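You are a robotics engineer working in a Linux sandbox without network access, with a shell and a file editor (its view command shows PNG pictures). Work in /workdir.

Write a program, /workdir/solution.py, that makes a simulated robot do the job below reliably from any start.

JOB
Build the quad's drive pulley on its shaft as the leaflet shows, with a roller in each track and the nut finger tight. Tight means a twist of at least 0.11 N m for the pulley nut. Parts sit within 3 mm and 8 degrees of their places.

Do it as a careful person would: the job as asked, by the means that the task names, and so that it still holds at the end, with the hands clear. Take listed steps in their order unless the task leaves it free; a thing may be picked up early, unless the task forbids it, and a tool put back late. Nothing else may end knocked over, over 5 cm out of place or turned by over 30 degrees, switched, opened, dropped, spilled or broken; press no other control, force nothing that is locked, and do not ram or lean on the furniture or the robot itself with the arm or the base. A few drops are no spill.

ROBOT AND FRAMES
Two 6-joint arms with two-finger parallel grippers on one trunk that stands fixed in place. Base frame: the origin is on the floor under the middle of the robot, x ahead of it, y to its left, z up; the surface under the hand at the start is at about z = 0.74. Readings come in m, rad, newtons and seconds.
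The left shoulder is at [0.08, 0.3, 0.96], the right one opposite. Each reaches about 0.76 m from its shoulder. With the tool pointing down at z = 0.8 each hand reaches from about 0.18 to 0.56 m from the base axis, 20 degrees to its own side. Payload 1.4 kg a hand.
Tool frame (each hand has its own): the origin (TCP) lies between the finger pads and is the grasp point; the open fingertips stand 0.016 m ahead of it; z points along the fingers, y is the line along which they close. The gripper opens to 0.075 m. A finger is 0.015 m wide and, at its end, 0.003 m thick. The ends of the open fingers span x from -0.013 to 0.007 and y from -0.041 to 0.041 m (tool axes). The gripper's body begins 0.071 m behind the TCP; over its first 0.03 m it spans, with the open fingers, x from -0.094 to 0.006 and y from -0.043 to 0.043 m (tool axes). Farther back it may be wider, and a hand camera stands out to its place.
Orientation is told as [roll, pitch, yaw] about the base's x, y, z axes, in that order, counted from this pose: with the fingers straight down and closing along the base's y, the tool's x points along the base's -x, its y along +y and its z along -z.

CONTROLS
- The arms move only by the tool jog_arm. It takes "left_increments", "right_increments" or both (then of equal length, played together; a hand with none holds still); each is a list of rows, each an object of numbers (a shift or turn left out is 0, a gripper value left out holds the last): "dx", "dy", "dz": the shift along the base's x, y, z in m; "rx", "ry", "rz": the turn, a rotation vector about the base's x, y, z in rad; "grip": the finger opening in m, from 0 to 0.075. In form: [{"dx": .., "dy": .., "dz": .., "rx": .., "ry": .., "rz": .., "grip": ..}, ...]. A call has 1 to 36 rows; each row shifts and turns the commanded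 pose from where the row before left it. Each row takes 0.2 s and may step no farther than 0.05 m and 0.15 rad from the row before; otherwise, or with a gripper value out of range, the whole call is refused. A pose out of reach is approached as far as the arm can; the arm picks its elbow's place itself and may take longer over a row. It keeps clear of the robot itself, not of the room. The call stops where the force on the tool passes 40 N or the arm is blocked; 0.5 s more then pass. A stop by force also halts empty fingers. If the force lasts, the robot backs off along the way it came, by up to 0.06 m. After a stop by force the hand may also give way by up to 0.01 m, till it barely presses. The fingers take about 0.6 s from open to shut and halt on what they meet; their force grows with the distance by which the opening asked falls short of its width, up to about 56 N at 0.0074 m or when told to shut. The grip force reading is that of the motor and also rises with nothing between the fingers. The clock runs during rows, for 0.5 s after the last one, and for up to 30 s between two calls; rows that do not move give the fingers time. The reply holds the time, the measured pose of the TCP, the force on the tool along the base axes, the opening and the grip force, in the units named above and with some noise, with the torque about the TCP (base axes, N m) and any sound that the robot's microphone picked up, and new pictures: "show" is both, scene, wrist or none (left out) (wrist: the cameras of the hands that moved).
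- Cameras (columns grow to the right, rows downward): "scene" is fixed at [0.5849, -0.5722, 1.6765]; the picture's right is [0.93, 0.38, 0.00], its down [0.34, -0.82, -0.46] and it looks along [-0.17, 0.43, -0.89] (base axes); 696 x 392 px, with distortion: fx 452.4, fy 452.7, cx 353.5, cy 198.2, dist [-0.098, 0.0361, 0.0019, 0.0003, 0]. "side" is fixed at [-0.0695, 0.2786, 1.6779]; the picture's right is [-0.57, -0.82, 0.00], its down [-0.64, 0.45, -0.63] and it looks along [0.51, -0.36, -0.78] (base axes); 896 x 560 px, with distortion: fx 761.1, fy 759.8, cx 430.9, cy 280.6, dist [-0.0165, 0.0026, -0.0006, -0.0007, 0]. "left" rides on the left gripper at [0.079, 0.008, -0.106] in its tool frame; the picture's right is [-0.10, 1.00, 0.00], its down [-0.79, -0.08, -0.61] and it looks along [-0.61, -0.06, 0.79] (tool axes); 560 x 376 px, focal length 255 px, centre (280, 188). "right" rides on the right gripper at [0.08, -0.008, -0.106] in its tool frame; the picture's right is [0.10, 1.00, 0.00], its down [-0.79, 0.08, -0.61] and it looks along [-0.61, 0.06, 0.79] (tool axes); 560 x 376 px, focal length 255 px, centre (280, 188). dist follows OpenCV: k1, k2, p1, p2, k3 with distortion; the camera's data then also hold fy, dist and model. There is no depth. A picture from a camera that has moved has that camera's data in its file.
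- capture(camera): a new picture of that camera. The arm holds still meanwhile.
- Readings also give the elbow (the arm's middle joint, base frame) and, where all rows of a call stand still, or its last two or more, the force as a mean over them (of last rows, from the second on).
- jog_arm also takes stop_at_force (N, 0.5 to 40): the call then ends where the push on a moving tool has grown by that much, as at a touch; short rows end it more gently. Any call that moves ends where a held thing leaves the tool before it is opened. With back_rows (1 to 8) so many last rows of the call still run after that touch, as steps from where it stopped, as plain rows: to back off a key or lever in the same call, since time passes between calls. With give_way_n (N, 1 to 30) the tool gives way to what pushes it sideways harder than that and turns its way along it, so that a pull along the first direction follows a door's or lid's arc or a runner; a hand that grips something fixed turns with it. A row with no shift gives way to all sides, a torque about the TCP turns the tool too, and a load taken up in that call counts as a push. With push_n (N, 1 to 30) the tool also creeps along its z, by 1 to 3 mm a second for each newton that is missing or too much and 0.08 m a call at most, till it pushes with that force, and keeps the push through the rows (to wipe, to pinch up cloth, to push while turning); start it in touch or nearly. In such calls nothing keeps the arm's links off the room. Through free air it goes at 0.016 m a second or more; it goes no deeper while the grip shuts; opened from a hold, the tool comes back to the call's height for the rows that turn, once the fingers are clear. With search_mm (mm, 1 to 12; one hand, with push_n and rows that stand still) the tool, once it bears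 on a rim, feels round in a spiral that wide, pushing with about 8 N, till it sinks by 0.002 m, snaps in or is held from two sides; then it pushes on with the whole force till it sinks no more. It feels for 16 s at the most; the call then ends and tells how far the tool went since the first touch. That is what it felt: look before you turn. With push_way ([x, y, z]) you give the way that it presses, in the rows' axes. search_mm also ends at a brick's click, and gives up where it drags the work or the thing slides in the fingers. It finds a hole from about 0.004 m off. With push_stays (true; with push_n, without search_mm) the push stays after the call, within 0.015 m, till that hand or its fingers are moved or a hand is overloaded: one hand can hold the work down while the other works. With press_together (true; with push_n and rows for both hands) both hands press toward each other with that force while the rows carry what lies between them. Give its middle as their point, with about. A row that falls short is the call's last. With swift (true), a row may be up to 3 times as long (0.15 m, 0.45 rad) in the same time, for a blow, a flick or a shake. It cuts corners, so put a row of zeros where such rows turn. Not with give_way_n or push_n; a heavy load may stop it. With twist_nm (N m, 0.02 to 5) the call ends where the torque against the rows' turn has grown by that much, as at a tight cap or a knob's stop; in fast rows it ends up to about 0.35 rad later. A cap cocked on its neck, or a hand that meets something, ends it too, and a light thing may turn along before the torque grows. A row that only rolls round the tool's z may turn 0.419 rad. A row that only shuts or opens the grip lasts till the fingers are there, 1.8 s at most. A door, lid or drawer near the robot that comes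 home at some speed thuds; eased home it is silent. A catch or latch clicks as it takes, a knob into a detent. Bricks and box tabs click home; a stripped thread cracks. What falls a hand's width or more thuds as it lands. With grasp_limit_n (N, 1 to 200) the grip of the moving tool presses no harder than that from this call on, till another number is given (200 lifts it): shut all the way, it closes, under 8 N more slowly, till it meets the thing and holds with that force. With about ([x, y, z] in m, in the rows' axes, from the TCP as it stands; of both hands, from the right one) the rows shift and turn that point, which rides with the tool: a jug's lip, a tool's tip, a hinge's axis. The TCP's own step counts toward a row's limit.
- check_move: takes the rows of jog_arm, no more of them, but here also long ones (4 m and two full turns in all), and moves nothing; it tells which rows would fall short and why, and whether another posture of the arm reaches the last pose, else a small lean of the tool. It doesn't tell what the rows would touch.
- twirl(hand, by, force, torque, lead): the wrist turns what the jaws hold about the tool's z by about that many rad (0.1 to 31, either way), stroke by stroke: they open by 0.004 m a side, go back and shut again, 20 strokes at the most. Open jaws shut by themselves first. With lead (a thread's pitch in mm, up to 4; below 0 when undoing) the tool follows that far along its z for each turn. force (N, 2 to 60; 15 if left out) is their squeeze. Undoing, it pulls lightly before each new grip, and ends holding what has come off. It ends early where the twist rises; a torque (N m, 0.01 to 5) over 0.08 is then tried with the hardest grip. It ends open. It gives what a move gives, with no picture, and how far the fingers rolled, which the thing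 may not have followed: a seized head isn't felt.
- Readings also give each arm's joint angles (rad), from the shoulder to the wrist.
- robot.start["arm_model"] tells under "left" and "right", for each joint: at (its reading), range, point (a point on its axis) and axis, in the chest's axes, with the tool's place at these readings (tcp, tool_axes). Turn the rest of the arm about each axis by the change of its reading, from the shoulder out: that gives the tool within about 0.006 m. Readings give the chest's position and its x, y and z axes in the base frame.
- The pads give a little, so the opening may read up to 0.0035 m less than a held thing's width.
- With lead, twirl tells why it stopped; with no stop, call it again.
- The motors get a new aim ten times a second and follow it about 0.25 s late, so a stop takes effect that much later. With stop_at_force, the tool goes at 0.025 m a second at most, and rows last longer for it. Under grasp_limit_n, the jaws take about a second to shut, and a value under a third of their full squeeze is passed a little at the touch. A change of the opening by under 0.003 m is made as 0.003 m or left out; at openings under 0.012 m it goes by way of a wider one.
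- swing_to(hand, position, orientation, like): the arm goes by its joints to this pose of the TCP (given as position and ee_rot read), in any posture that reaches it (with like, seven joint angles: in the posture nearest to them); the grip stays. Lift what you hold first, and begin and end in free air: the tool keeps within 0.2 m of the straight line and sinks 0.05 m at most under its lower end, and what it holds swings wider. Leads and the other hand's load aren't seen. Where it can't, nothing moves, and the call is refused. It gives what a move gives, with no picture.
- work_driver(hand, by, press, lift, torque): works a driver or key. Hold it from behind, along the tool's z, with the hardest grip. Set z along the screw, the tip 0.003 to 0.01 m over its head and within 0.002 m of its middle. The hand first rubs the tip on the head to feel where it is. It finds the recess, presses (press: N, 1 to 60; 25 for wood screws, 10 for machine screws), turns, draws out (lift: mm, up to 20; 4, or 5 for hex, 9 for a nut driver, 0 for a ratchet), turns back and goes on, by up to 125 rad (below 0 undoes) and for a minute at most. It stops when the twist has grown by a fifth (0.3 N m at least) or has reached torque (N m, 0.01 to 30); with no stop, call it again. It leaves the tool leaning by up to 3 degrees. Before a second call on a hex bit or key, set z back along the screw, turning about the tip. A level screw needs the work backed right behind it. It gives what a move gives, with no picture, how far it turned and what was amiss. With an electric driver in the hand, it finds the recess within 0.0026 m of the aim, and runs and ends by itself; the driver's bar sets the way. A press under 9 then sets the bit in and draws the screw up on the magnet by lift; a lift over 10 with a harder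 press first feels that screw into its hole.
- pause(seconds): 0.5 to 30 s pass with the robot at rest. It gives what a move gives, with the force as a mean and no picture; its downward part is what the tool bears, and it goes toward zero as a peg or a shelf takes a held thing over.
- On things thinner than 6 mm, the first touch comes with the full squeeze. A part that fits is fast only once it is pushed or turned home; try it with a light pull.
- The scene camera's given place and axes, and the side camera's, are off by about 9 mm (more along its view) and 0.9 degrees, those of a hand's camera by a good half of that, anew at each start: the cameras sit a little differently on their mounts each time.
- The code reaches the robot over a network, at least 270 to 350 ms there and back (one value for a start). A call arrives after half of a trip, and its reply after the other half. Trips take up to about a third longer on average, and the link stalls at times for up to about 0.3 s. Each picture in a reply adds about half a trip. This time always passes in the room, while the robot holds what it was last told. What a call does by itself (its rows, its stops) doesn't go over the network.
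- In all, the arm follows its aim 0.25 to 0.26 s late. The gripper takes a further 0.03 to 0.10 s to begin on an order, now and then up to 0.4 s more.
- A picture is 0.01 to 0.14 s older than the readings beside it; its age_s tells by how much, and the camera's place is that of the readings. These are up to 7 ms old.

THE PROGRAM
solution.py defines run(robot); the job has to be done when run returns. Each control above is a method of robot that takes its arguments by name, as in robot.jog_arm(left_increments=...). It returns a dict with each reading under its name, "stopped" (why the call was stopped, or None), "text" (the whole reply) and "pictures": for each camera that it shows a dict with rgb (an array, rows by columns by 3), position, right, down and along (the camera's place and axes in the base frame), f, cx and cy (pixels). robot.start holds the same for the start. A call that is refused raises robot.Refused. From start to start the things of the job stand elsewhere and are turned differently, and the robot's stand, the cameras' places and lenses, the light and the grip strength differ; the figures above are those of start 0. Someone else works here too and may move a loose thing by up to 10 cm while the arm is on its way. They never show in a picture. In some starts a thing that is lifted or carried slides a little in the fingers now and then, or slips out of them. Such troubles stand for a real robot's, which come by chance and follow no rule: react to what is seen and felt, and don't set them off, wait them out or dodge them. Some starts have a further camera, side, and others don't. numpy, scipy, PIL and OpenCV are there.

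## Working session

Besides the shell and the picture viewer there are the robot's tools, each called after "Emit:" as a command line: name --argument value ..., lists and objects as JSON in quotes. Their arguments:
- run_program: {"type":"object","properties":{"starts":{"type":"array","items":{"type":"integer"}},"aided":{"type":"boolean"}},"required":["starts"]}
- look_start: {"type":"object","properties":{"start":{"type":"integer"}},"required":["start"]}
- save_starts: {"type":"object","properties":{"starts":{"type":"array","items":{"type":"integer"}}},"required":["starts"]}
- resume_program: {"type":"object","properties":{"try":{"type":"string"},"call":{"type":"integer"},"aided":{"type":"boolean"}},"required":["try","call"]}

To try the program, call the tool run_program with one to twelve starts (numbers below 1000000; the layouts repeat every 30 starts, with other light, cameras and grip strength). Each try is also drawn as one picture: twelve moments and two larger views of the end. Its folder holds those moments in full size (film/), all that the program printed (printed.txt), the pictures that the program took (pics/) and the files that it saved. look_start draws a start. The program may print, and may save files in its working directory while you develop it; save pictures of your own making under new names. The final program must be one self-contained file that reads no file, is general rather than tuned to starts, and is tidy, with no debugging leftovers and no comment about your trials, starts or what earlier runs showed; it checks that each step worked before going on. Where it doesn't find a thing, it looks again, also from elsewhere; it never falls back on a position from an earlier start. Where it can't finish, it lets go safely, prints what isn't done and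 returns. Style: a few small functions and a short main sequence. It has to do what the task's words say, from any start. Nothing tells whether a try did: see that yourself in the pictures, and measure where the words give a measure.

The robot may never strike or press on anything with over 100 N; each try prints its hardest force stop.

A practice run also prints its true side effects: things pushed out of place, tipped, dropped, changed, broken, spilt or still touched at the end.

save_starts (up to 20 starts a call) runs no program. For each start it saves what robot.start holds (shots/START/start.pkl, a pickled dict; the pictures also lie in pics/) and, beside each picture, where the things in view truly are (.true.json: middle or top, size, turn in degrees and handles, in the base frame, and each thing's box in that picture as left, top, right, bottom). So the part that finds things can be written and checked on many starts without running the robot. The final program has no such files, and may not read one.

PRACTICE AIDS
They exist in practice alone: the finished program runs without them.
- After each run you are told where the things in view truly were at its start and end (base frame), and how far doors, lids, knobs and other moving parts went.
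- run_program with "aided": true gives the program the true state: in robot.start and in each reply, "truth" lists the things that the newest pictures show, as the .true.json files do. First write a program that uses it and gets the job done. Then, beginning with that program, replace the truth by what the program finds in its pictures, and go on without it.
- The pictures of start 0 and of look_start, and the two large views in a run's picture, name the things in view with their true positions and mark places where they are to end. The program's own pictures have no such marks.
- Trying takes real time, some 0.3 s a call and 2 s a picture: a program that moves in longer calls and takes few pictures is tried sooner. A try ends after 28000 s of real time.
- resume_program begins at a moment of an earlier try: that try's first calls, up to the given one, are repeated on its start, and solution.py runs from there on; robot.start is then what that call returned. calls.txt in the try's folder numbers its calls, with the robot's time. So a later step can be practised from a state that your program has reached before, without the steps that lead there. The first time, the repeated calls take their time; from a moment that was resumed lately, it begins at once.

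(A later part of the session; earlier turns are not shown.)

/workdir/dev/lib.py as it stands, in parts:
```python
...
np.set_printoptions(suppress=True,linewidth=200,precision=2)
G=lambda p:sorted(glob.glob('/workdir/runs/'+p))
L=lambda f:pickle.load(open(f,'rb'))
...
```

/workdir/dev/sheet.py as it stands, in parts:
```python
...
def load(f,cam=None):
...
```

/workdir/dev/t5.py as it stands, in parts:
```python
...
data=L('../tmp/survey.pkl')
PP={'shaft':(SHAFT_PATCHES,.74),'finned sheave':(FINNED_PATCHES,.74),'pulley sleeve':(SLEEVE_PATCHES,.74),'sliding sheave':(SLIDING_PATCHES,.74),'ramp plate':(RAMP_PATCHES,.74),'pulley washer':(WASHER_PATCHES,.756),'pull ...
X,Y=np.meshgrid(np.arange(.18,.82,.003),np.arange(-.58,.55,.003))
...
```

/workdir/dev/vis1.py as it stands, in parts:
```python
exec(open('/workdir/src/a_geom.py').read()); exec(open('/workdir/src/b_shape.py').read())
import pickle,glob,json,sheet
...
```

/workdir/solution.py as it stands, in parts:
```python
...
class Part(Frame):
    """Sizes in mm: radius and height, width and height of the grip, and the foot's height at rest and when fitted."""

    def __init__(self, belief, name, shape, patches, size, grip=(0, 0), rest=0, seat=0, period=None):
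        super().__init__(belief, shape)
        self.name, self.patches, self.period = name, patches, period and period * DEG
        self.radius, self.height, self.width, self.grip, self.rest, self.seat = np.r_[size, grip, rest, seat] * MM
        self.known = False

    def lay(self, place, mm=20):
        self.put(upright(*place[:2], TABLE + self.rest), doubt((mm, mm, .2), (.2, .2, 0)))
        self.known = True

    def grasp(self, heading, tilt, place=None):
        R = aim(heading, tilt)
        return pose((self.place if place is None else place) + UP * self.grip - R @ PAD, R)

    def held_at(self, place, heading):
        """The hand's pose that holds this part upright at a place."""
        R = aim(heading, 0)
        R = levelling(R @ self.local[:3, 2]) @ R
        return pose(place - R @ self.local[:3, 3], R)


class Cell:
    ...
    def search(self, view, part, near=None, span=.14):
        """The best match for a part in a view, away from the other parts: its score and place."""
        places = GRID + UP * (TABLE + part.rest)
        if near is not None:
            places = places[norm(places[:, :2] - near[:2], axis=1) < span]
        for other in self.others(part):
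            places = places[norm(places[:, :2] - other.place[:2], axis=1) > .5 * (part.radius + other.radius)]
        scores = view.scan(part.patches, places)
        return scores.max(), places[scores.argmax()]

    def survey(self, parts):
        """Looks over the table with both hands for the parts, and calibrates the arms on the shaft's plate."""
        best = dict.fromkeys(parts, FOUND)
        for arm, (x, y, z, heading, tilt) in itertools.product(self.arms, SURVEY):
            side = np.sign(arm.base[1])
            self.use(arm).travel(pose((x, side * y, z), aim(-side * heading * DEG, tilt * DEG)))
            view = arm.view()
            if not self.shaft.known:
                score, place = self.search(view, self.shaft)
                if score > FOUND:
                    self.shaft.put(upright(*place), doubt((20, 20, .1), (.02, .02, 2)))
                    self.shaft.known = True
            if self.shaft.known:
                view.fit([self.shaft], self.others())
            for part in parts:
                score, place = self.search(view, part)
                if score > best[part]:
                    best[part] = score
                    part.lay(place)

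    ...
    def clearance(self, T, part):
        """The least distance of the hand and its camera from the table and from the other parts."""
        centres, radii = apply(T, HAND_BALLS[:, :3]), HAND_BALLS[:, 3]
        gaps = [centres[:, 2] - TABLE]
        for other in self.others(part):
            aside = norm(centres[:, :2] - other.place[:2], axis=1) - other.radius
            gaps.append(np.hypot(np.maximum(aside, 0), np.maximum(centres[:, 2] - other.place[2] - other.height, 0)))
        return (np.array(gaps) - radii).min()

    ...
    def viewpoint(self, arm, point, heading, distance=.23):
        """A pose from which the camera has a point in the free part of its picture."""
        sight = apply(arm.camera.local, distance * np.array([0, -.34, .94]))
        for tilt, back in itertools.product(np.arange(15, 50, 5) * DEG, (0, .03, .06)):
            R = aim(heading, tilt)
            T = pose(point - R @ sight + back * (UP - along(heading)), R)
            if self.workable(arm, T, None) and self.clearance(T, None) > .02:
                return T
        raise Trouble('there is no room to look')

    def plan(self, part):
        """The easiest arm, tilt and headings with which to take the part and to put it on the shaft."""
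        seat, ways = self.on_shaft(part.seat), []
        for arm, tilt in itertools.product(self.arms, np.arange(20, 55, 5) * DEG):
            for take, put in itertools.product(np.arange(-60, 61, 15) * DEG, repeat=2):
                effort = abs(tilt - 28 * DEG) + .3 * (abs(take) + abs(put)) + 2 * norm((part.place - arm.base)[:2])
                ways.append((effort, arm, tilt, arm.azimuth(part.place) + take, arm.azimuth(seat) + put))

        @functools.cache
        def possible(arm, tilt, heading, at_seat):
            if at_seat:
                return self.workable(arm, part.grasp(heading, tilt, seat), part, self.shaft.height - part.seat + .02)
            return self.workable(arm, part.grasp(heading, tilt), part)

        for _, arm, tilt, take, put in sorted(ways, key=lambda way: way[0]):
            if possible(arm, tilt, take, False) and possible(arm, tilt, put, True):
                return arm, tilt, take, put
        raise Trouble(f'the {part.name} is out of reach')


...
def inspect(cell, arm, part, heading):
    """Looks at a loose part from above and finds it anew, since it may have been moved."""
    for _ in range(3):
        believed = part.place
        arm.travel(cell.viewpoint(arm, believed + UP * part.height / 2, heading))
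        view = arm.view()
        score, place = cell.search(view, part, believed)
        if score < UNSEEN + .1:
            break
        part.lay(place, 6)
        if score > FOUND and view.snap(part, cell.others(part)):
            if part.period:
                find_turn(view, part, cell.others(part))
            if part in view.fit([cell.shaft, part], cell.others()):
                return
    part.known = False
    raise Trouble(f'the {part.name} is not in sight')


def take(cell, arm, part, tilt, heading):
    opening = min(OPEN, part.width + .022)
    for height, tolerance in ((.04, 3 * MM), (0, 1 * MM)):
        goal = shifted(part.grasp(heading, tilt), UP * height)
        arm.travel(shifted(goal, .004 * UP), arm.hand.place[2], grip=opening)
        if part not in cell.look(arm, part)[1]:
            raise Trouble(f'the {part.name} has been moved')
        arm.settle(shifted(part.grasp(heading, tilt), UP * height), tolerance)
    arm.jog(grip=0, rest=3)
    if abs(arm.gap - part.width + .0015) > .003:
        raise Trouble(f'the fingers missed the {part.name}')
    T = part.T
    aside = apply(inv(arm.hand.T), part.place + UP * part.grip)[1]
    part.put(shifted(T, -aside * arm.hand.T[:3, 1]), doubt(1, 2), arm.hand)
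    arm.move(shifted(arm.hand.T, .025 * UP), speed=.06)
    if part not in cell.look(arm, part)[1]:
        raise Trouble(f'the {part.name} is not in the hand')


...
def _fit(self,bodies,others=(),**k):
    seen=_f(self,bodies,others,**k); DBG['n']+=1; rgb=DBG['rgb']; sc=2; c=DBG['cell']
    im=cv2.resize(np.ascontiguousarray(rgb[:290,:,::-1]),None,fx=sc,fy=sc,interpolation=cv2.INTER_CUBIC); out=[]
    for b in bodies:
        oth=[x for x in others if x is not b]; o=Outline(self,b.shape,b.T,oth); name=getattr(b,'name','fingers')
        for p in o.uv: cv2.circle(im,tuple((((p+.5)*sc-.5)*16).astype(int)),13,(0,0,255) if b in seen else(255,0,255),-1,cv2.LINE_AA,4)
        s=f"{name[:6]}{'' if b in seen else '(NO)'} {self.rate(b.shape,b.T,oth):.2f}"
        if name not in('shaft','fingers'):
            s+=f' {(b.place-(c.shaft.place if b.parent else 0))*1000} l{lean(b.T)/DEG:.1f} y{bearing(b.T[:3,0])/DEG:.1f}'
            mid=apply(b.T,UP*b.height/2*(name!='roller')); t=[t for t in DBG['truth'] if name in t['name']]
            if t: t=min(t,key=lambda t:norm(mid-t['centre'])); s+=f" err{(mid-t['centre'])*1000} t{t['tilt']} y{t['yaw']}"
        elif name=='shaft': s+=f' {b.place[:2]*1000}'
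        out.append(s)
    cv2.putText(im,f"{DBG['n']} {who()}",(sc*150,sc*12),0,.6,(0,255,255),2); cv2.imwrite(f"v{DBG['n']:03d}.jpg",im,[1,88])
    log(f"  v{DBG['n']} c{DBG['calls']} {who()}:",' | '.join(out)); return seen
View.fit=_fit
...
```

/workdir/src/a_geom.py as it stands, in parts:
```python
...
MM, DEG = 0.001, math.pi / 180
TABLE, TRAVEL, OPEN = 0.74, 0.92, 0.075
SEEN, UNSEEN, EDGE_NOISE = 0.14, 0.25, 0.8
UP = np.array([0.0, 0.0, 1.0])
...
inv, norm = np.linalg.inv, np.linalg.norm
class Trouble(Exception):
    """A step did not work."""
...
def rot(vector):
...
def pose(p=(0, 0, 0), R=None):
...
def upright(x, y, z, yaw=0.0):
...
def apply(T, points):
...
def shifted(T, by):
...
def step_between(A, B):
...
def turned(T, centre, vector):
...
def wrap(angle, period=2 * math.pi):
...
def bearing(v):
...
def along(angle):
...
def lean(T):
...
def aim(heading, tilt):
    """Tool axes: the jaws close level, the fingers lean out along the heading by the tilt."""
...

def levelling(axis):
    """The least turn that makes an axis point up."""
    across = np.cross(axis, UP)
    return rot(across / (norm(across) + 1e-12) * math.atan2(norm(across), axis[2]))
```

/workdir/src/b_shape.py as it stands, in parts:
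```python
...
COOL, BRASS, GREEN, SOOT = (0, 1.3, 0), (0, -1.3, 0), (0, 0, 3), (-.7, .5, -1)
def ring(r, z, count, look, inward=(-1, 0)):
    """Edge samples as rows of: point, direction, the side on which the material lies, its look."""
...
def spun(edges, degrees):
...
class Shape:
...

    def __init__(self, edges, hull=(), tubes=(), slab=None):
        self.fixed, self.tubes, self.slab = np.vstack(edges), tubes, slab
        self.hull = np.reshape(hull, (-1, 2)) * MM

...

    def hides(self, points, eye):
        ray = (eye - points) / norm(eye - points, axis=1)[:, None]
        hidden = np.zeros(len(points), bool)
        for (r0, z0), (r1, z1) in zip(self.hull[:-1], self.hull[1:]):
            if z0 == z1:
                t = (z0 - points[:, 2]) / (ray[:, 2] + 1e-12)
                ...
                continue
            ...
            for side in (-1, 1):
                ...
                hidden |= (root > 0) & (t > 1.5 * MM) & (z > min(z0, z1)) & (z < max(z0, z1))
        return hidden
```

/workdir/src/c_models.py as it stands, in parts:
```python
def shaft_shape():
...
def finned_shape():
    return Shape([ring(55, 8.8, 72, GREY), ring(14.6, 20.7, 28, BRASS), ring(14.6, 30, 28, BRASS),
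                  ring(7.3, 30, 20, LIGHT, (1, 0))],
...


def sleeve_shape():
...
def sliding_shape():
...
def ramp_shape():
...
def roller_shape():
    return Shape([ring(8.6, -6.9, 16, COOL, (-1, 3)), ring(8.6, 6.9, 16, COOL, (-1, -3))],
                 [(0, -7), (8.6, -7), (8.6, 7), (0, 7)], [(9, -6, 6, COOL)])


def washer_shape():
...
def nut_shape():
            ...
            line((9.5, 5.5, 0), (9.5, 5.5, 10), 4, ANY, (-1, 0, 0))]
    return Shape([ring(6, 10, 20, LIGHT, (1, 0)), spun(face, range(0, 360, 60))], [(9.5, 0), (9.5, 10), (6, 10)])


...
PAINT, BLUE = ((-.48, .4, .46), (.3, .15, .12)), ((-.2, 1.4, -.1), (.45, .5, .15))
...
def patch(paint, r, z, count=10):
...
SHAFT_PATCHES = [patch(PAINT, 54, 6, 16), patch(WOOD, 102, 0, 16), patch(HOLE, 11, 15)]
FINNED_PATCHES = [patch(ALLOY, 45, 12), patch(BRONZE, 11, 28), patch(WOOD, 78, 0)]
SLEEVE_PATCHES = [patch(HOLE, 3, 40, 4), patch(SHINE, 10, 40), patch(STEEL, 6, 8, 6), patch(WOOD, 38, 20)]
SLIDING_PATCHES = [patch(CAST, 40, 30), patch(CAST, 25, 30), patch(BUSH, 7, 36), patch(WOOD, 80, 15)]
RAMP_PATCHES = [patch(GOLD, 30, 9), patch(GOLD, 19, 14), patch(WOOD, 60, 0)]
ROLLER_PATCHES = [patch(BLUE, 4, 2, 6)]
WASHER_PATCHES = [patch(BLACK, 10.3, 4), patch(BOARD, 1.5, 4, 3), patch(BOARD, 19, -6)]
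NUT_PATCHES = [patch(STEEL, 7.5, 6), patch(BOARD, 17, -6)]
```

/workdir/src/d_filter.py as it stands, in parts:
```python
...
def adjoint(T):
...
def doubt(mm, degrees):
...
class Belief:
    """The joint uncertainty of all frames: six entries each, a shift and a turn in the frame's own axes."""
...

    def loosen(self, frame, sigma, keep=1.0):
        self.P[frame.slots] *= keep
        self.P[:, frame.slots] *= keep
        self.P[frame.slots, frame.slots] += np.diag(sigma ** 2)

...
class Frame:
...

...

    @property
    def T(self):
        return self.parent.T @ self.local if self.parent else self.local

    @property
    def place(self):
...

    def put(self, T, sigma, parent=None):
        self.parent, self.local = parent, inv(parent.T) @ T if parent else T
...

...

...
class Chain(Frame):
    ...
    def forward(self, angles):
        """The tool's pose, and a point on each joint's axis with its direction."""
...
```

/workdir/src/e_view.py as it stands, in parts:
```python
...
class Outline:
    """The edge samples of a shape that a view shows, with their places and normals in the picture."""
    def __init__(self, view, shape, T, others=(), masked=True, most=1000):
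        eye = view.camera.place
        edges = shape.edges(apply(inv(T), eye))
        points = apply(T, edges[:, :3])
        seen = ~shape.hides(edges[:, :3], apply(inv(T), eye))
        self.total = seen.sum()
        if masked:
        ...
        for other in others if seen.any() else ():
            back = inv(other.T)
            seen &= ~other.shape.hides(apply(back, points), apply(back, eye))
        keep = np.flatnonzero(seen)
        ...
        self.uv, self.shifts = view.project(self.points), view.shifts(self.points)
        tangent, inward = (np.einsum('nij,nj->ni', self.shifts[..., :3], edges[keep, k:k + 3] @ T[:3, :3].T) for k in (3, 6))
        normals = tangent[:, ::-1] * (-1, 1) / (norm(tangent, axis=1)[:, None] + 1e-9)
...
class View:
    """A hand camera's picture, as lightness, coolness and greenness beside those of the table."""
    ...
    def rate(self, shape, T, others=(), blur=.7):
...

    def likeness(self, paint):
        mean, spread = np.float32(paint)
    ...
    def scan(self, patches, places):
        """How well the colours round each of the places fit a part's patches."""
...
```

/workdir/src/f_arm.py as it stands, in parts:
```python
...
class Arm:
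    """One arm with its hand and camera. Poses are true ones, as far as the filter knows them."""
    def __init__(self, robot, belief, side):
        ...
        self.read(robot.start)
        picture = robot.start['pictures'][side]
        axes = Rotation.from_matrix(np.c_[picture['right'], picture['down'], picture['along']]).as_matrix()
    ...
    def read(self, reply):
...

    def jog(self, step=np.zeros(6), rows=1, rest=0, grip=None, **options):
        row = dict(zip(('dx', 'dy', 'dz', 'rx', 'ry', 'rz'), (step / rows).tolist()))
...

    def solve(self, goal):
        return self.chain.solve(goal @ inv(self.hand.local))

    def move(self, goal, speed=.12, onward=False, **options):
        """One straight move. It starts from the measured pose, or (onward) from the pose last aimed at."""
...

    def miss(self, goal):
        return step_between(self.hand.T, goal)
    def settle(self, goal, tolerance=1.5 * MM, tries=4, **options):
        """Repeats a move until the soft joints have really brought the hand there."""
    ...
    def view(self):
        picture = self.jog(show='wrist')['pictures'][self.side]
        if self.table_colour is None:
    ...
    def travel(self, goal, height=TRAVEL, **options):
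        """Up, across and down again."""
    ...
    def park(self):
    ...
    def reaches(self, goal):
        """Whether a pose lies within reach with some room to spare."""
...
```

View /workdir/tmp/a.png

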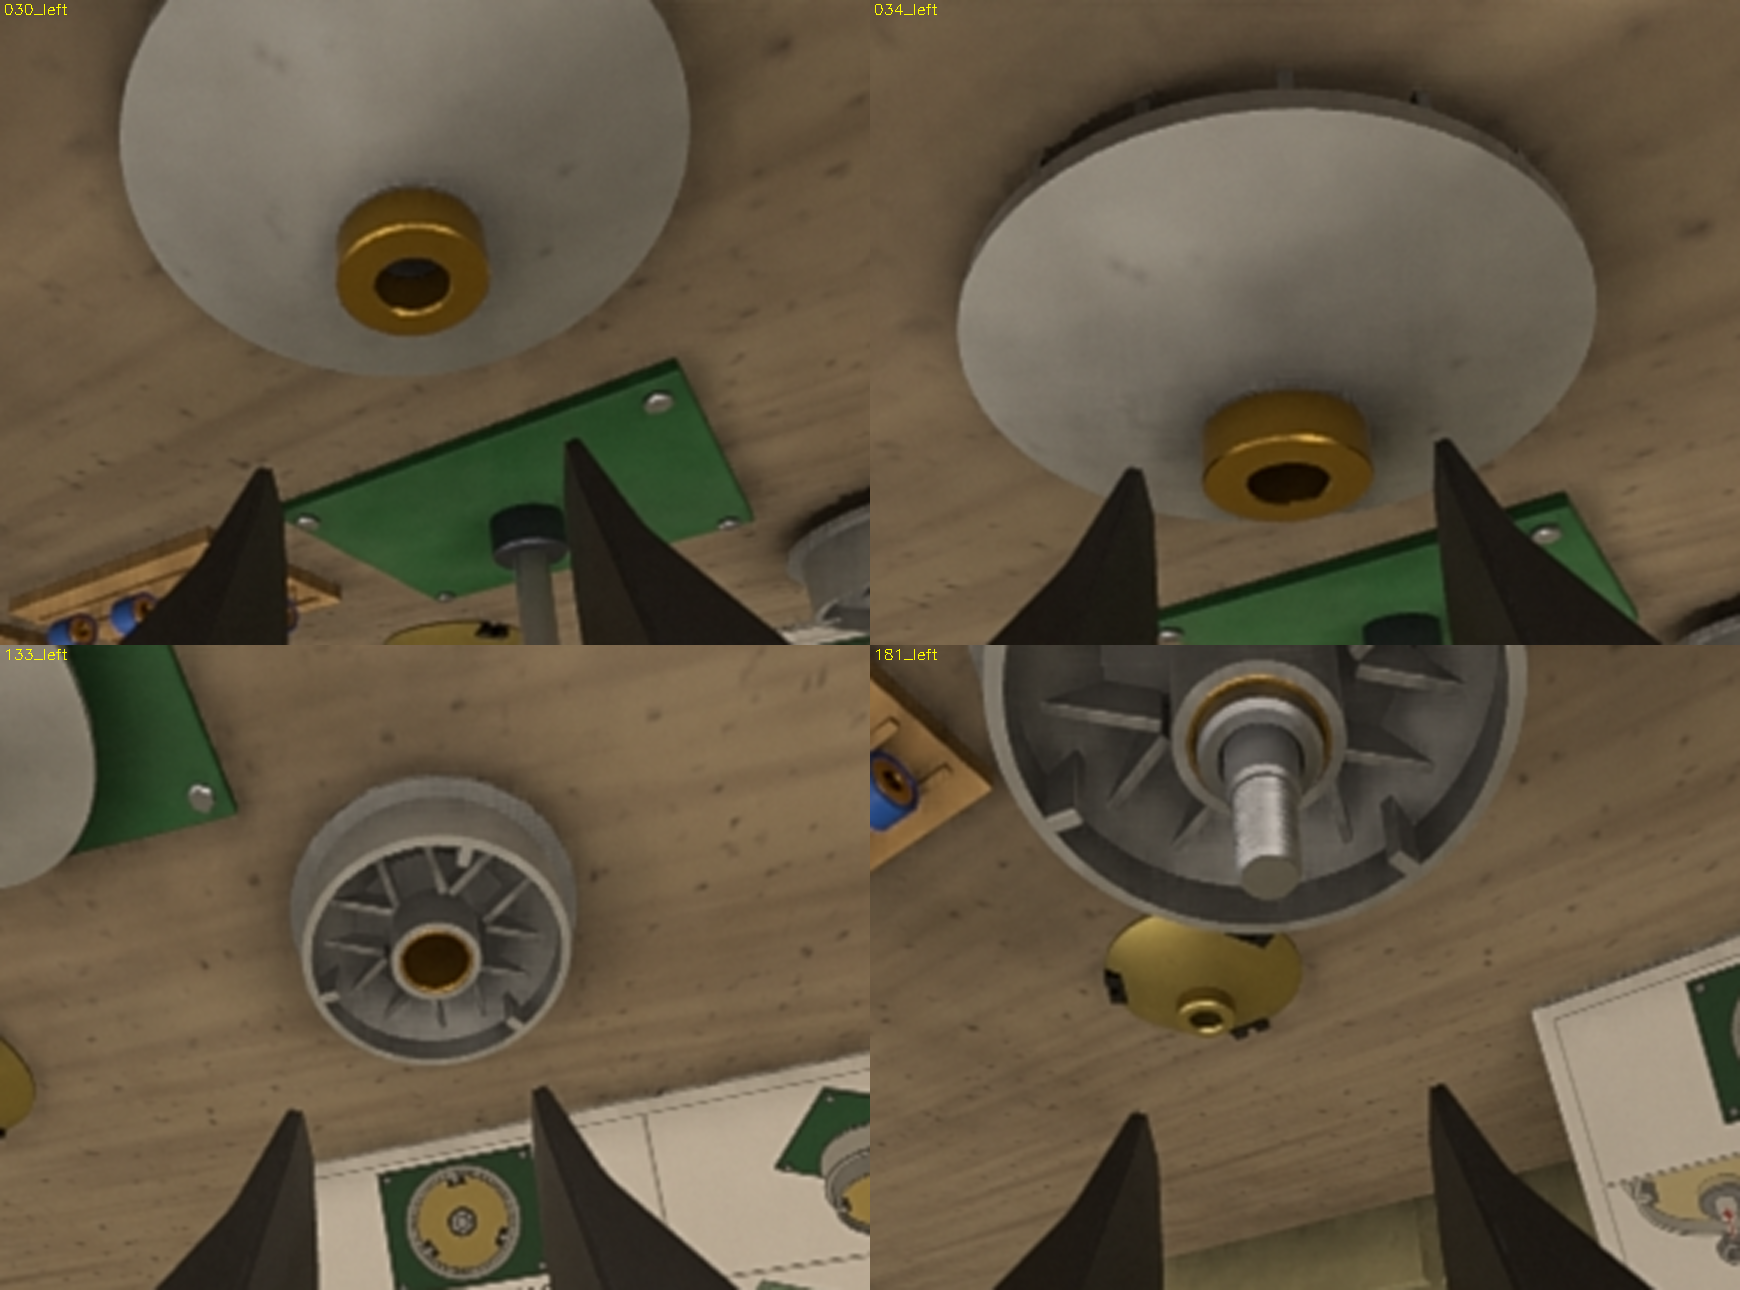

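```bash
cd /workdir && python - <<'EOF'
def sub(f,a,b,n=1):
    s=open('src/'+f).read(); assert a in s,(f,a); open('src/'+f,'w').write(s.replace(a,b) if n==0 else s.replace(a,b,n))
def between(f,a,b,new):
    s=open('src/'+f).read(); i=s.index(a); j=s.index(b,i) if b else len(s); open('src/'+f,'w').write(s[:i]+new+s[j:])
sub('a_geom.py','DOWN\n\n\n\n\ndef levelling','DOWN\n\n\ndef levelling')
between('a_geom.py','def levelling',None,'')
# shapes that lie on their side
sub('b_shape.py','''    def __init__(self, edges, hull=(), tubes=(), slab=None):
        self.fixed, self.tubes, self.slab = np.vstack(edges), tubes, slab''','''    def __init__(self, edges, hull=(), tubes=(), slab=None, laid=np.eye(4)):
        self.fixed, self.tubes, self.slab, self.laid = np.vstack(edges), tubes, slab, laid''')
sub('b_shape.py','''        return hidden


''','''        return hidden
''')
sub('b_shape.py','''    def hides(self, points, eye):
''','''    def hides(self, T, points, eye):
        points, eye = (apply(inv(T @ self.laid), p) for p in (points, eye))
''')
between('e_view.py','        edges = shape.edges(','        self.total','''        axes = T @ shape.laid
        edges = shape.edges(apply(inv(axes), eye))
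        points = apply(axes, edges[:, :3])
        seen = ~shape.hides(T, points, eye)
''')
sub('e_view.py','''            back = inv(other.T)
            seen &= ~other.shape.hides(apply(back, points), apply(back, eye))''','''            seen &= ~other.shape.hides(other.T, points, eye)''')
sub('e_view.py','@ T[:3, :3].T) for k','@ axes[:3, :3].T) for k')
sub('e_view.py','''    def likeness(self''','''    def best_posture(self, shape, poses, others):
        """The pose that fits best when each may slide by some pixels."""
        slides = np.array(list(itertools.product(np.arange(-9, 9.1, .75), repeat=2)))[:, None]

        def merit(T):
            outline = Outline(self, shape, T, others)
            return self.score(outline, outline.uv + slides, .7).max() if outline.count > 10 else 0
        return max(poses, key=merit)

    def likeness(self''')
sub('c_models.py',"[(0, -7), (8.6, -7), (8.6, 7), (0, 7)], [(9, -6, 6, COOL)])","[(0, -7), (8.6, -7), (8.6, 7), (0, 7)], [(9, -6, 6, COOL)], laid=pose(9 * MM * UP, rot([90 * DEG, 0, 0])))")
sub('c_models.py',"spun(face, range(0, 360, 60))","spun(face, range(30, 360, 60))")
sub('c_models.py',"ring(14.6, 30, 28, BRASS)","ring(14.4, 29.7, 28, BRASS)")
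sub('c_models.py',"patch(BLUE, 4, 2, 6)","patch(BLUE, 4, 11, 6)")
sub('d_filter.py','''    def loosen(self, frame, sigma, keep=1.0):
        self.P[frame.slots] *= keep
        self.P[:, frame.slots] *= keep
        self.P[frame.slots, frame.slots] += np.diag(sigma ** 2)''','''    def loosen(self, frame, sigma, keep=1.0, about=(0, 0, 0)):
        root = adjoint(pose(about)) * sigma
        self.P[frame.slots] *= keep
        self.P[:, frame.slots] *= keep
        self.P[frame.slots, frame.slots] += root @ root.T''')
sub('d_filter.py','''    def put(self, T''','''    @property
    def yaw(self):
        return bearing(self.T[:3, 1]) - 90 * DEG

    def put(self, T''')
between('f_arm.py','    def jog(self','    def solve(','''    def jog(self, steps=(), rest=0, grip=None, **options):
        rows = [dict(zip(('dx', 'dy', 'dz', 'rx', 'ry', 'rz'), step.tolist())) for step in [*steps, *np.zeros((rest, 6))]]
        if grip is not None:
            rows[0]['grip'] = float(np.clip(grip, 0, OPEN))
        for first in range(0, len(rows), 36):
            reply = self.robot.jog_arm(**{self.side + '_increments': rows[first:first + 36]}, **options)
            self.read(reply)
            if reply['stopped']:
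                break
        return reply

''')
between('f_arm.py','    def move(self','    def miss(','''    def move(self, *goals, speed=.12, onward=False, **options):
        """Straight moves through the goals, from the measured pose or (onward) from the pose last aimed at."""
        path, steps = [self.aimed if onward else self.chain.forward(self.chain.angles)[0]], []
        for goal in goals:
            angles = self.solve(goal)
            if angles is None:
                raise Trouble('a pose is out of reach')
            path.append(self.chain.forward(angles)[0])
            step = step_between(*path[-2:])
            rows = math.ceil(max(norm(step[:3]) / (.2 * speed), norm(step[3:]) / min(.14, 1.2 * speed), 1))
            steps += [step / rows] * rows
        self.aimed = path[-1]
        return self.jog(steps, **options)

''')
sub('f_arm.py',"self.jog(show='wrist')","self.jog(rest=1, show='wrist')")
EOF
cat > src/g_cell.py <<'EOF'


# ---------------------------------------------------------------- the work place

PAD = np.array([1.7, 0, 11.8]) * MM
HAND_BALLS = np.array([(80, 0, -112, 30), (40, 0, -120, 22), (-44, 0, -140, 45), (-44, 0, -200, 50)] +
                      [(x, side * y, z, r) for side in (-1, 1) for x, y, z, r in
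                       ((-15, 30, -92, 22), (-72, 30, -92, 22), (-10, 32, -40, 17), (-40, 36, -55, 19), (0, 25, 5, 9))]) * MM
GRID = np.array([(x, y, 0) for x in np.arange(.18, .82, .003) for y in np.arange(-.58, .55, .003)])
SURVEY = ((.31, .18, 1.0, 25, 0), (.41, .2, .98, 0, 10), (.45, .15, .96, 25, 24), (.45, .24, .96, 0, 36))
FOUND = .52
TILTS, SPREAD = np.arange(20, 55, 5) * DEG, np.arange(-60, 61, 15) * DEG


class Part(Frame):
    """Sizes in mm: radius and height, width and height of the grip, and the foot's height at rest and when fitted."""

    def __init__(self, belief, name, shape, patches, size, grip=(0, 0), rest=0, seat=0, period=None, flats=False):
        super().__init__(belief, shape)
        self.name, self.patches, self.period, self.flats = name, patches, period and period * DEG, flats
        self.radius, self.height, self.width, self.grip, self.rest, self.seat = np.r_[size, grip, rest, seat] * MM
        self.known = False

    def lay(self, T, sigma):
        self.put(T, sigma)
        self.known = True

    def postures(self, place):
        return [upright(*place, yaw) for yaw in (np.arange(0, self.period, 3 * DEG) if self.period else [0])]

    def headings(self, azimuth):
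        """The headings from which a hand can take this part."""
        if not self.flats:
            return azimuth + SPREAD
        offsets = wrap(self.yaw + np.arange(0, 6.28, self.period) - azimuth)
        return azimuth + offsets[abs(offsets) < 100 * DEG]

    def skew(self, heading):
        """How far the part stands turned in a hand that takes it from this heading."""
        return 0.0 if self.flats or not self.period else self.yaw - heading

    def grasp(self, heading, tilt, place=None):
        R = aim(heading, tilt)
        return pose((self.place if place is None else place) + UP * self.grip - R @ PAD, R)

    def carried(self, seat, rise):
        """The hand's pose that holds this part so far above its seat."""
        return shifted(seat.T, UP * rise) @ inv(self.local)


class Seat(Frame):
    """Where a part belongs, and how far above that it has to come in."""

    def __init__(self, parent, local, entry):
        self.parent, self.local, self.entry = parent, local, entry


class Cell:
    def __init__(self, robot):
        belief = self.belief = Belief()
        self.arms = [Arm(robot, belief, side) for side in ('right', 'left')]
        self.shaft = Part(belief, 'shaft', shaft_shape(), SHAFT_PATCHES, (8, 121.3))
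        self.finned = Part(belief, 'finned sheave', finned_shape(), FINNED_PATCHES, (55, 30), (29.2, 26.5), seat=22)
        self.sleeve = Part(belief, 'sleeve', sleeve_shape(), SLEEVE_PATCHES, (12, 40), (24, 30), seat=52)
        self.sliding = Part(belief, 'sliding sheave', sliding_shape(), SLIDING_PATCHES, (55, 38), (33.1, 30.5), 0, 52, 120)
        self.rollers = [Part(belief, 'roller', roller_shape(), ROLLER_PATCHES, (11, 18), (14, 13.5), 8, 65.8, 180, True)
                        for _ in range(6)]
        self.ramp = Part(belief, 'ramp plate', ramp_shape(), RAMP_PATCHES, (44, 25), (25.8, 22.5), 0, 77, 120)
        self.washer = Part(belief, 'washer', washer_shape(), WASHER_PATCHES, (14, 4), (28, 2.5), 16, 102)
        self.nut = Part(belief, 'nut', nut_shape(), NUT_PATCHES, (11, 10), (19, 6.5), 16, 106, 60, True)
        self.parts = [self.shaft, self.finned, self.sleeve, self.sliding, *self.rollers, self.ramp, self.washer, self.nut]
        self.stack = [self.shaft]
        self.tracks = [Seat(self.sliding, upright(0, 0, 0, a * DEG) @ upright(-.028, 0, .0138), .009) for a in range(30, 360, 60)]

    def others(self, part=None):
        return [other for other in self.parts if other.known and other is not part]

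    def seats(self, part):
        if part in self.rollers:
            return self.tracks
        entry = self.shaft.height - part.seat
        if part is self.ramp:
            return [Seat(self.sliding, upright(0, 0, part.seat - self.sliding.seat, a * DEG), entry) for a in (0, 120, 240)]
        return [Seat(self.shaft, upright(0, 0, part.seat, a * DEG), entry) for a in range(0, 360, 15)]

    def use(self, arm):
        for other in self.arms:
            if other is not arm:
                other.park()
        return arm

    def search(self, view, part, near=None, span=.14):
        """The best match for a part in a view, away from the other parts: its score and place."""
        places = GRID + UP * (TABLE + part.rest)
        if near is not None:
            places = places[norm(places[:, :2] - near[:2], axis=1) < span]
        scores = view.scan(part.patches, places)
        best = np.argsort(-scores)[:1000]
        places, scores = places[best], scores[best]
        for other in self.others(part):
            scores *= norm(places[:, :2] - other.place[:2], axis=1) > .5 * (part.radius + other.radius)
            if other in self.stack:
                scores *= ~other.shape.hides(other.T, places + UP * part.height / 2, view.camera.place)
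        return scores.max(), places[scores.argmax()]

    def survey(self, parts):
        """Looks over the table with both hands for the parts, and calibrates the arms on the shaft's plate."""
        best = dict.fromkeys(parts, FOUND)
        for arm, (x, y, z, heading, tilt) in itertools.product(self.arms, SURVEY):
            side = np.sign(arm.base[1])
            self.use(arm).travel(pose((x, side * y, z), aim(-side * heading * DEG, tilt * DEG)))
            view = arm.view()
            if not self.shaft.known:
                score, place = self.search(view, self.shaft)
                if score > FOUND:
                    self.shaft.lay(upright(*place), doubt((20, 20, .1), (.02, .02, 2)))
            if self.shaft.known:
                view.fit(self.stack, self.others())
            for part in parts:
                score, place = self.search(view, part)
                if score > best[part]:
                    best[part] = score
                    part.lay(upright(*place), doubt(20, 0))

    def look(self, arm, part=None):
        """Fits the work so far and a further part in a new picture. Tells whether that part was seen."""
        bodies = self.stack + [part] * (part not in [None, *self.stack])
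        return part in arm.view().fit(bodies, self.others())

    def clearance(self, T, part):
        """The least distance of the hand and its camera from the table and from the other parts."""
        centres, radii = apply(T, HAND_BALLS[:, :3]), HAND_BALLS[:, 3]
        gaps = [centres[:, 2] - TABLE]
        for other in self.others(part):
            aside = norm(centres[:, :2] - other.place[:2], axis=1) - other.radius
            gaps.append(np.hypot(np.maximum(aside, 0), np.maximum(centres[:, 2] - other.place[2] - other.height, 0)))
        return (np.array(gaps) - radii).min()

    def workable(self, arm, low, part, clearance=.004):
        high = shifted(low, UP * max(0, TRAVEL - low[2, 3]))
        return self.clearance(low, part) > clearance and arm.reaches(high) and arm.reaches(low)

    def viewpoint(self, arm, point, heading, distance=.23):
        """A pose from which the camera has a point in the free part of its picture."""
        sight = apply(arm.camera.local, distance * np.array([0, -.34, .94]))
        for tilt, back in itertools.product(np.arange(15, 50, 5) * DEG, (0, .03, .06)):
            R = aim(heading, tilt)
            T = pose(point - R @ sight + back * (UP - along(heading)), R)
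            if self.workable(arm, T, None, .02):
                return T
        raise Trouble('there is no room to look')

    def nearest_arm(self, point):
        return min(self.arms, key=lambda arm: norm((point - arm.base)[:2]))

    def plan(self, part, seats):
        """The easiest arm, tilt and heading with which to take the part, and the seat to which that leads."""
        ways = []
        for arm, tilt, seat in itertools.product(self.arms, TILTS, seats):
            azimuth = arm.azimuth(part.place)
            for heading in part.headings(azimuth):
                swing = wrap(seat.yaw - part.skew(heading) - arm.azimuth(seat.place))
                effort = abs(tilt - 28 * DEG) + .3 * (abs(heading - azimuth) + abs(swing)) + 2 * norm((part.place - arm.base)[:2])
                if abs(swing) < 65 * DEG:
                    ways.append((effort, arm, tilt, heading, seat))

        @functools.cache
        def takes(arm, tilt, heading):
            return self.workable(arm, part.grasp(heading, tilt), part)

        @functools.cache
        def puts(arm, tilt, heading, seat):
            return self.workable(arm, part.grasp(heading, tilt, seat.place), part, -1)

        for _, arm, tilt, heading, seat in sorted(ways, key=lambda way: way[0]):
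            if takes(arm, tilt, heading) and puts(arm, tilt, seat.yaw - part.skew(heading), seat):
                return arm, tilt, heading, seat
        return None
EOF
cat > src/h_job.py <<'EOF'


# ---------------------------------------------------------------- handling

def inspect(cell, part):
    """Looks at a loose part from above and finds it anew, since it may have been moved."""
    for _ in range(3):
        believed = part.place
        arm = cell.use(cell.nearest_arm(believed))
        arm.travel(cell.viewpoint(arm, believed + UP * part.height / 2, arm.azimuth(believed)))
        view = arm.view()
        score, place = cell.search(view, part, believed)
        if score < UNSEEN + .1:
            break
        posture = view.best_posture(part.shape, part.postures(place), cell.others(part))
        part.lay(posture, doubt((6, 6, 3 if part.rest else .3), (.3, .3, 3)))
        if score > FOUND and part in view.fit(cell.stack + [part], cell.others()):
            return
    part.known = False
    raise Trouble(f'the {part.name} is not in sight')


def take(cell, arm, part, tilt, heading):
    opening = min(OPEN, part.width + (.016 if part.flats else .022))
    part.put(part.T @ upright(0, 0, 0, wrap(heading + part.skew(heading) - part.yaw)), doubt((3, 3, 2), (.3, .3, 2)))
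    for height, tolerance in ((.04, 3 * MM), (.012, 1.5 * MM), (0, .8 * MM)):
        arm.travel(shifted(part.grasp(heading, tilt), UP * (height + .003)), arm.hand.place[2], grip=opening)
        if not cell.look(arm, part):
            raise Trouble(f'the {part.name} has been moved')
        heading = part.yaw if part.flats else heading
    arm.settle(part.grasp(heading, tilt), .8 * MM)
    arm.jog(rest=3, grip=0)
    if abs(arm.gap - part.width + .001) > .003:
        raise Trouble(f'the fingers missed the {part.name}')
    aside = apply(inv(arm.hand.T), part.place + UP * part.grip)[1]
    part.put(shifted(part.T, -aside * arm.hand.T[:3, 1]), doubt(.5, 1), arm.hand)
    arm.move(shifted(arm.hand.T, .03 * UP), speed=.06)
    watch(cell, arm, part)


def watch(cell, arm, part):
    """Sees how the part sits in the fingers, where it may slide, and where the shaft is."""
    cell.belief.loosen(part, doubt((.2, .2, 1), 1), about=UP * part.grip)
    if not cell.look(arm, part):
        raise Trouble(f'the {part.name} is not in the hand')


def bring(cell, arm, part, seat):
    """Carries the part over its seat and lines it up by eye while coming down."""
    clear = max(.028 + seat.entry, TABLE + cell.shaft.height + .02 - seat.place[2])
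    over = part.carried(seat, clear)
    if part.radius > .04:
        side = np.sign(arm.azimuth(part.place) - arm.azimuth(seat.place))
        over = turned(over, arm.base, UP * side * .19)
    arm.travel(over, over[2, 3])
    cell.belief.loosen(arm.hand, doubt(1, .2))
    for rise in (.026, .018, .011, .006):
        watch(cell, arm, part)
        arm.move(part.carried(seat, seat.entry + rise), speed=.08)
    arm.move(part.carried(seat, seat.entry + .003), speed=.03)


def lower(cell, arm, part, seat):
    """Lets the part down until it rests, and wriggles it where it sticks. Tells how far above its seat it stays."""
    rise, reach = seat.entry + .003, [.002, .0035, .005]
    while True:
        rise -= .005
        goal = part.carried(seat, rise)
        arm.move(goal, speed=.03, onward=True)
        height = part.place[2] - seat.place[2]
        if height - rise > .006:
            if height < .005 or not reach:
                arm.move(part.carried(seat, height - .002), onward=True)
                return height
            size = reach.pop(0)
            offsets = size * np.array([(1, 0, 0), (-1, 0, 0), (0, 0, 0), (0, .6, 0), (0, -.6, 0), (0, 0, 0)])
            arm.move(*(shifted(goal, rot(UP * arm.hand.yaw) @ offset) for offset in offsets), speed=.012, onward=True)
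            rise += .005


def let_go(cell, arm, part, seat):
    """Opens, draws back and checks by eye that the part sits at its place."""
    heading = arm.hand.yaw
    part.put(seat.T @ upright(0, 0, 0, wrap(part.yaw - seat.yaw)), doubt((.3, .3, 3), (.2, .2, 2)), seat.parent)
    arm.jog(rest=2, grip=part.width + (.007 if part in cell.rollers else .014))
    arm.travel(cell.viewpoint(arm, seat.place + UP * part.height, heading, .18), .89)
    if part in cell.rollers:
        cell.belief.loosen(part, doubt((2, 0, 0), 0))
    if not cell.look(arm, part) or abs(part.place[2] - seat.place[2]) > .003:
        raise Trouble(f'the {part.name} does not sit at its place')
    if part in cell.rollers:
        cell.tracks.remove(seat)
    else:
        cell.stack.append(part)


def arc(T, centre, angle):
    return [turned(T, centre, UP * a) for a in np.linspace(0, angle, math.ceil(abs(angle) / .135) + 1)[1:]]


def turn_sheave(cell, arm, angle):
    """Pinches the sliding sheave's rim between two ribs and turns it on the shaft."""
    sheave, centre = cell.sliding, cell.shaft.place
    heading = arm.azimuth(centre) - angle / 2
    side = max((heading - 90 * DEG, heading + 90 * DEG), key=lambda a: abs(wrap(a - sheave.yaw, sheave.period)))
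    for tilt in TILTS[1:]:
        pinch = sheave.grasp(heading, tilt, sheave.place + .0475 * along(side) + .004 * UP)
        if all(cell.workable(arm, T, None, -1) for T in (pinch, turned(pinch, centre, UP * angle))):
            break
    offset = inv(sheave.T) @ pinch
    cell.use(arm).travel(shifted(pinch, .025 * UP), grip=.016)
    cell.look(arm)
    arm.move(shifted(sheave.T @ offset, .008 * UP))
    arm.settle(sheave.T @ offset)
    arm.jog(rest=3, grip=0)
    start = arm.hand.yaw
    arm.move(*arc(arm.hand.T, cell.shaft.place, angle))
    sheave.local = sheave.local @ upright(0, 0, 0, wrap(arm.hand.yaw - start))
    cell.belief.loosen(sheave, doubt((.2, .2, 0), (0, 0, 3)))
    arm.jog(rest=2, grip=.014)
    arm.travel(cell.viewpoint(arm, sheave.place + UP * sheave.height, arm.azimuth(centre), .18), .89)
    if not cell.look(arm, sheave):
        raise Trouble('the sliding sheave is not in sight')


def fetch(cell, part):
    inspect(cell, part)
    for _ in range(4):
        seats = cell.seats(part)
        way = cell.plan(part, seats)
        if way:
            arm, tilt, heading, seat = way
            take(cell, cell.use(arm), part, tilt, heading)
            return arm, seat
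        arm = cell.nearest_arm(part.place)
        wanted = arm.azimuth(cell.shaft.place) + part.skew(arm.azimuth(part.place))
        turn_sheave(cell, arm, np.clip(min((wrap(wanted - seat.yaw) for seat in seats), key=abs), -80 * DEG, 80 * DEG))
    raise Trouble(f'the {part.name} is out of reach')


def fit(cell, part):
    arm, seat = fetch(cell, part)
    bring(cell, arm, part, seat)
    if lower(cell, arm, part, seat) > .005:
        raise Trouble(f'the {part.name} sticks')
    let_go(cell, arm, part, seat)


def run(robot):
    cell = Cell(robot)
    cell.survey([cell.finned, cell.sleeve, cell.sliding, cell.rollers[0], cell.ramp, cell.washer, cell.nut])
    tray = cell.rollers[0].T
    for part in cell.parts[1:-1]:
        if part in cell.rollers:
            part.lay(tray, doubt(20, 0))
        fit(cell, part)
EOF
cat > dev/debug.py <<'EOF'


# ======== development only
import sys, traceback, pickle, io
np.set_printoptions(suppress=True,linewidth=200,precision=1,floatmode='fixed')
LOG=open('log.txt','w',buffering=1); DBG=dict(n=0,cell=None,truth=[],calls=0)
def log(*a): print(*a,file=LOG)
def V(v): return '['+' '.join(f'{x:.1f}' for x in v)+']'
def who():
    f=sys._getframe(2); out=[]
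    while f and f.f_code.co_name not in('run','_run'):
        if f.f_code.co_name not in('jog','move','_move','_jog','view','look','_fit','retry','_view','fit','fetch','_fitp','_read','insist','attempt'): out.append(f.f_code.co_name)
        f=f.f_back
    return '/'.join(out[:2][::-1])
_rd=Arm.read
def _read(self,r): _rd(self,r); DBG['calls']+=DBG['cell'] is not None
Arm.read=_read
_j=Arm.jog
def _jog(self,steps=(),*a,**k):
    r=_j(self,steps,*a,**k); c=DBG['cell']; step=np.sum(steps,0) if len(steps) else np.zeros(6); DBG['reply']=r
    if r.get('pictures'): DBG['rgb']=r['pictures'][self.side]['rgb']; DBG['truth']=r.get('truth') or []
    if 'show' in k and not step.any(): return r
    lag=step_between(self.aimed,self.chain.forward(self.chain.angles)[0])/doubt(1,1); held=[p for p in c.parts if p.parent is self.hand] if c else []
    extra=''.join(f' {p.name[:4]}{V((p.place-c.shaft.place)*1000)} {lean(p.T)/DEG:.1f}' for p in held)
    snd=[l for l in r['text'].split('\n') if any(w in l.lower() for w in('sound','thud','click','crack','heard','felt','search'))]
    log(f"{DBG['calls']} {r['time']:.0f}s {self.side[0]} {who()} d{V(step[:3]*1000)}{f'rz{step[5]/DEG:.0f}' if abs(step[5])>.05 else ''} lag{V(lag)} Fz{self.force[2]:.0f} Tz{r[self.side+'_ft_torque'][2]:.2f} g{self.gap*1000:.1f}{extra}",r['stopped'] or '',*snd)
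    return r
Arm.jog=_jog
_f=View.fit
def _fit(self,bodies,others=(),**k):
    seen=_f(self,bodies,others,**k); DBG['n']+=1; rgb=DBG['rgb']; sc=2; c=DBG['cell']
    im=cv2.resize(np.ascontiguousarray(rgb[:290,:,::-1]),None,fx=sc,fy=sc,interpolation=cv2.INTER_CUBIC); out=[]
    for b in bodies:
        oth=[x for x in others if x is not b]; o=Outline(self,b.shape,b.T,oth); name=getattr(b,'name','fingers')
        for p in o.uv: cv2.circle(im,tuple((((p+.5)*sc-.5)*16).astype(int)),13,(0,0,255) if b in seen else(255,0,255),-1,cv2.LINE_AA,4)
        if b in c.stack and b not in seen and b is not bodies[-1]: continue
        s=f"{name[:3]}{'' if b in seen else '(NO)'} {self.rate(b.shape,b.T,oth):.2f}"
        if name!='fingers' and (b is bodies[-1] or b is c.sliding and c.ramp not in c.stack or b is c.shaft):
            if b is not c.shaft and (b not in c.stack or b is bodies[-1]): s+=f' {V((b.place-(c.shaft.place if b.parent else 0))*1000)} l{lean(b.T)/DEG:.1f}'
            if b.period: s+=f' y{b.yaw/DEG:.1f}'
            mid=apply(b.T,UP*b.height/2); t=[t for t in DBG['truth'] if name in t['name']]
            if b is c.shaft: s+=V(b.place[:2]*1000)
            elif t: t=min(t,key=lambda t:norm(mid-t['centre'])); s+=f" err{V((mid-t['centre'])*1000)} t{t['tilt']}"+(f" y{t['yaw']}" if b.period else '')
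        out.append(s)
    cv2.putText(im,f"{DBG['n']} {who()}",(sc*150,sc*12),0,.6,(0,255,255),2); cv2.imwrite(f"v{DBG['n']:03d}.jpg",im,[1,88])
    log(f"  v{DBG['n']} c{DBG['calls']} {who()}:",' | '.join(out)); return seen
View.fit=_fit
_ci=Cell.__init__
def _init(self,robot): _ci(self,robot); DBG['cell']=self
Cell.__init__=_init
_pl=Cell.plan
def _plan(self,part,*a,**k):
    r=_pl(self,part,*a,**k); log('PLAN',part.name,V(part.place*1000),*([r[0].side,V(np.array([r[1],r[2],wrap(r[3].yaw-part.skew(r[2]))])/DEG)] if r else ['none'])); return r
Cell.plan=_plan
_ti=Trouble.__init__
def _tinit(self,*a): Exception.__init__(self,*a); log('TROUBLE',*a,who())
Trouble.__init__=_tinit
class _P(pickle.Pickler):
    def persistent_id(s,o):
        if o is DBG['cell'].arms[0].robot: return 'robot'
        if isinstance(o,type) and globals().get(o.__name__) is o: return o.__name__
def save(tag):
    with open(f"cell_{DBG['calls']}.pkl",'wb') as f: _P(f).dump(DBG['cell'])
    log('SAVED',tag,DBG['calls'])
def restore(robot,path):
    class U(pickle.Unpickler):
        def persistent_load(s,p): return robot if p=='robot' else globals()[p]
    DBG['cell']=U(open('/workdir/runs/'+path,'rb')).load(); DBG['calls']=int(path.split('_')[-1][:-4]); return DBG['cell']
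_ft=fit
def _fitp(cell,part,*a): save(part.name); return _ft(cell,part,*a)
fit=_fitp
_r=run
def run(robot):
    try: _r(robot); save('end')
    except Exception: log(traceback.format_exc()); print(traceback.format_exc()[-300:])
EOF
dev/mk
```

```text
1067 solution.py
```

Emit:
run_program --starts '[4]' --aided true

```text
start 4: the program ran to its end; ended at 166 s after 118 calls; force stops 0; side effects: cv boss is still touched; picture: runs/014_start4/film.png
truly, at the start (base frame, m): finned sheave middle [0.341, 0.144, 0.755], turned 167.0 degrees; pulley sleeve middle [0.581, 0.346, 0.76], turned 115.0 degrees; sliding sheave middle [0.614, 0.235, 0.759], turned -114.0 degrees; roller weight middle [0.455, -0.031, 0.757], turned 0.0 degrees; roller weight middle [0.455, -0.075, 0.757], turned 0.0 degrees; roller weight middle [0.455, -0.119, 0.757], turned 0.0 degrees; roller weight middle [0.499, -0.031, 0.757], turned 0.0 degrees; roller weight middle [0.499, -0.075, 0.757], turned 0.0 degrees; roller weight middle [0.499, -0.119, 0.757], turned 0.0 degrees; ramp plate middle [0.642, -0.013, 0.752], turned -32.0 degrees; pulley washer middle [0.468, -0.197, 0.758], turned -90.0 degrees; pulley nut middle [0.468, -0.253, 0.761], turned -90.0 degrees
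truly, at the end (base frame, m): finned sheave middle [0.498, 0.1, 0.777], turned 168.0 degrees; pulley sleeve middle [0.498, 0.1, 0.835], turned 81.0 degrees; sliding sheave middle [0.614, 0.235, 0.759], turned -114.0 degrees; roller weight middle [0.455, -0.031, 0.757], turned 0.0 degrees; roller weight middle [0.455, -0.075, 0.757], turned 0.0 degrees; roller weight middle [0.455, -0.119, 0.757], turned 0.0 degrees; roller weight middle [0.499, -0.031, 0.757], turned 0.0 degrees; roller weight middle [0.499, -0.075, 0.757], turned 0.0 degrees; roller weight middle [0.499, -0.119, 0.757], turned 0.0 degrees; ramp plate middle [0.642, -0.013, 0.752], turned -32.0 degrees; pulley washer middle [0.468, -0.197, 0.758], turned -90.0 degrees; pulley nut middle [0.468, -0.253, 0.761], turned -90.0 degrees; pulley leaflet middle [0.837, 0.322, 0.873], turned -87.0 degrees
 "solution.py", line 1062, in _fitp
    def _fitp(cell,part,*a): save(part.name); return _ft(cell,part,*a)
                                                     ~~~^^^^^^^^^^^^^^
  File "solution.py", line 981, in fit
    raise Trouble(f'the {part.name} sticks')
<run_path>.Trouble: the sleeve sticks
```

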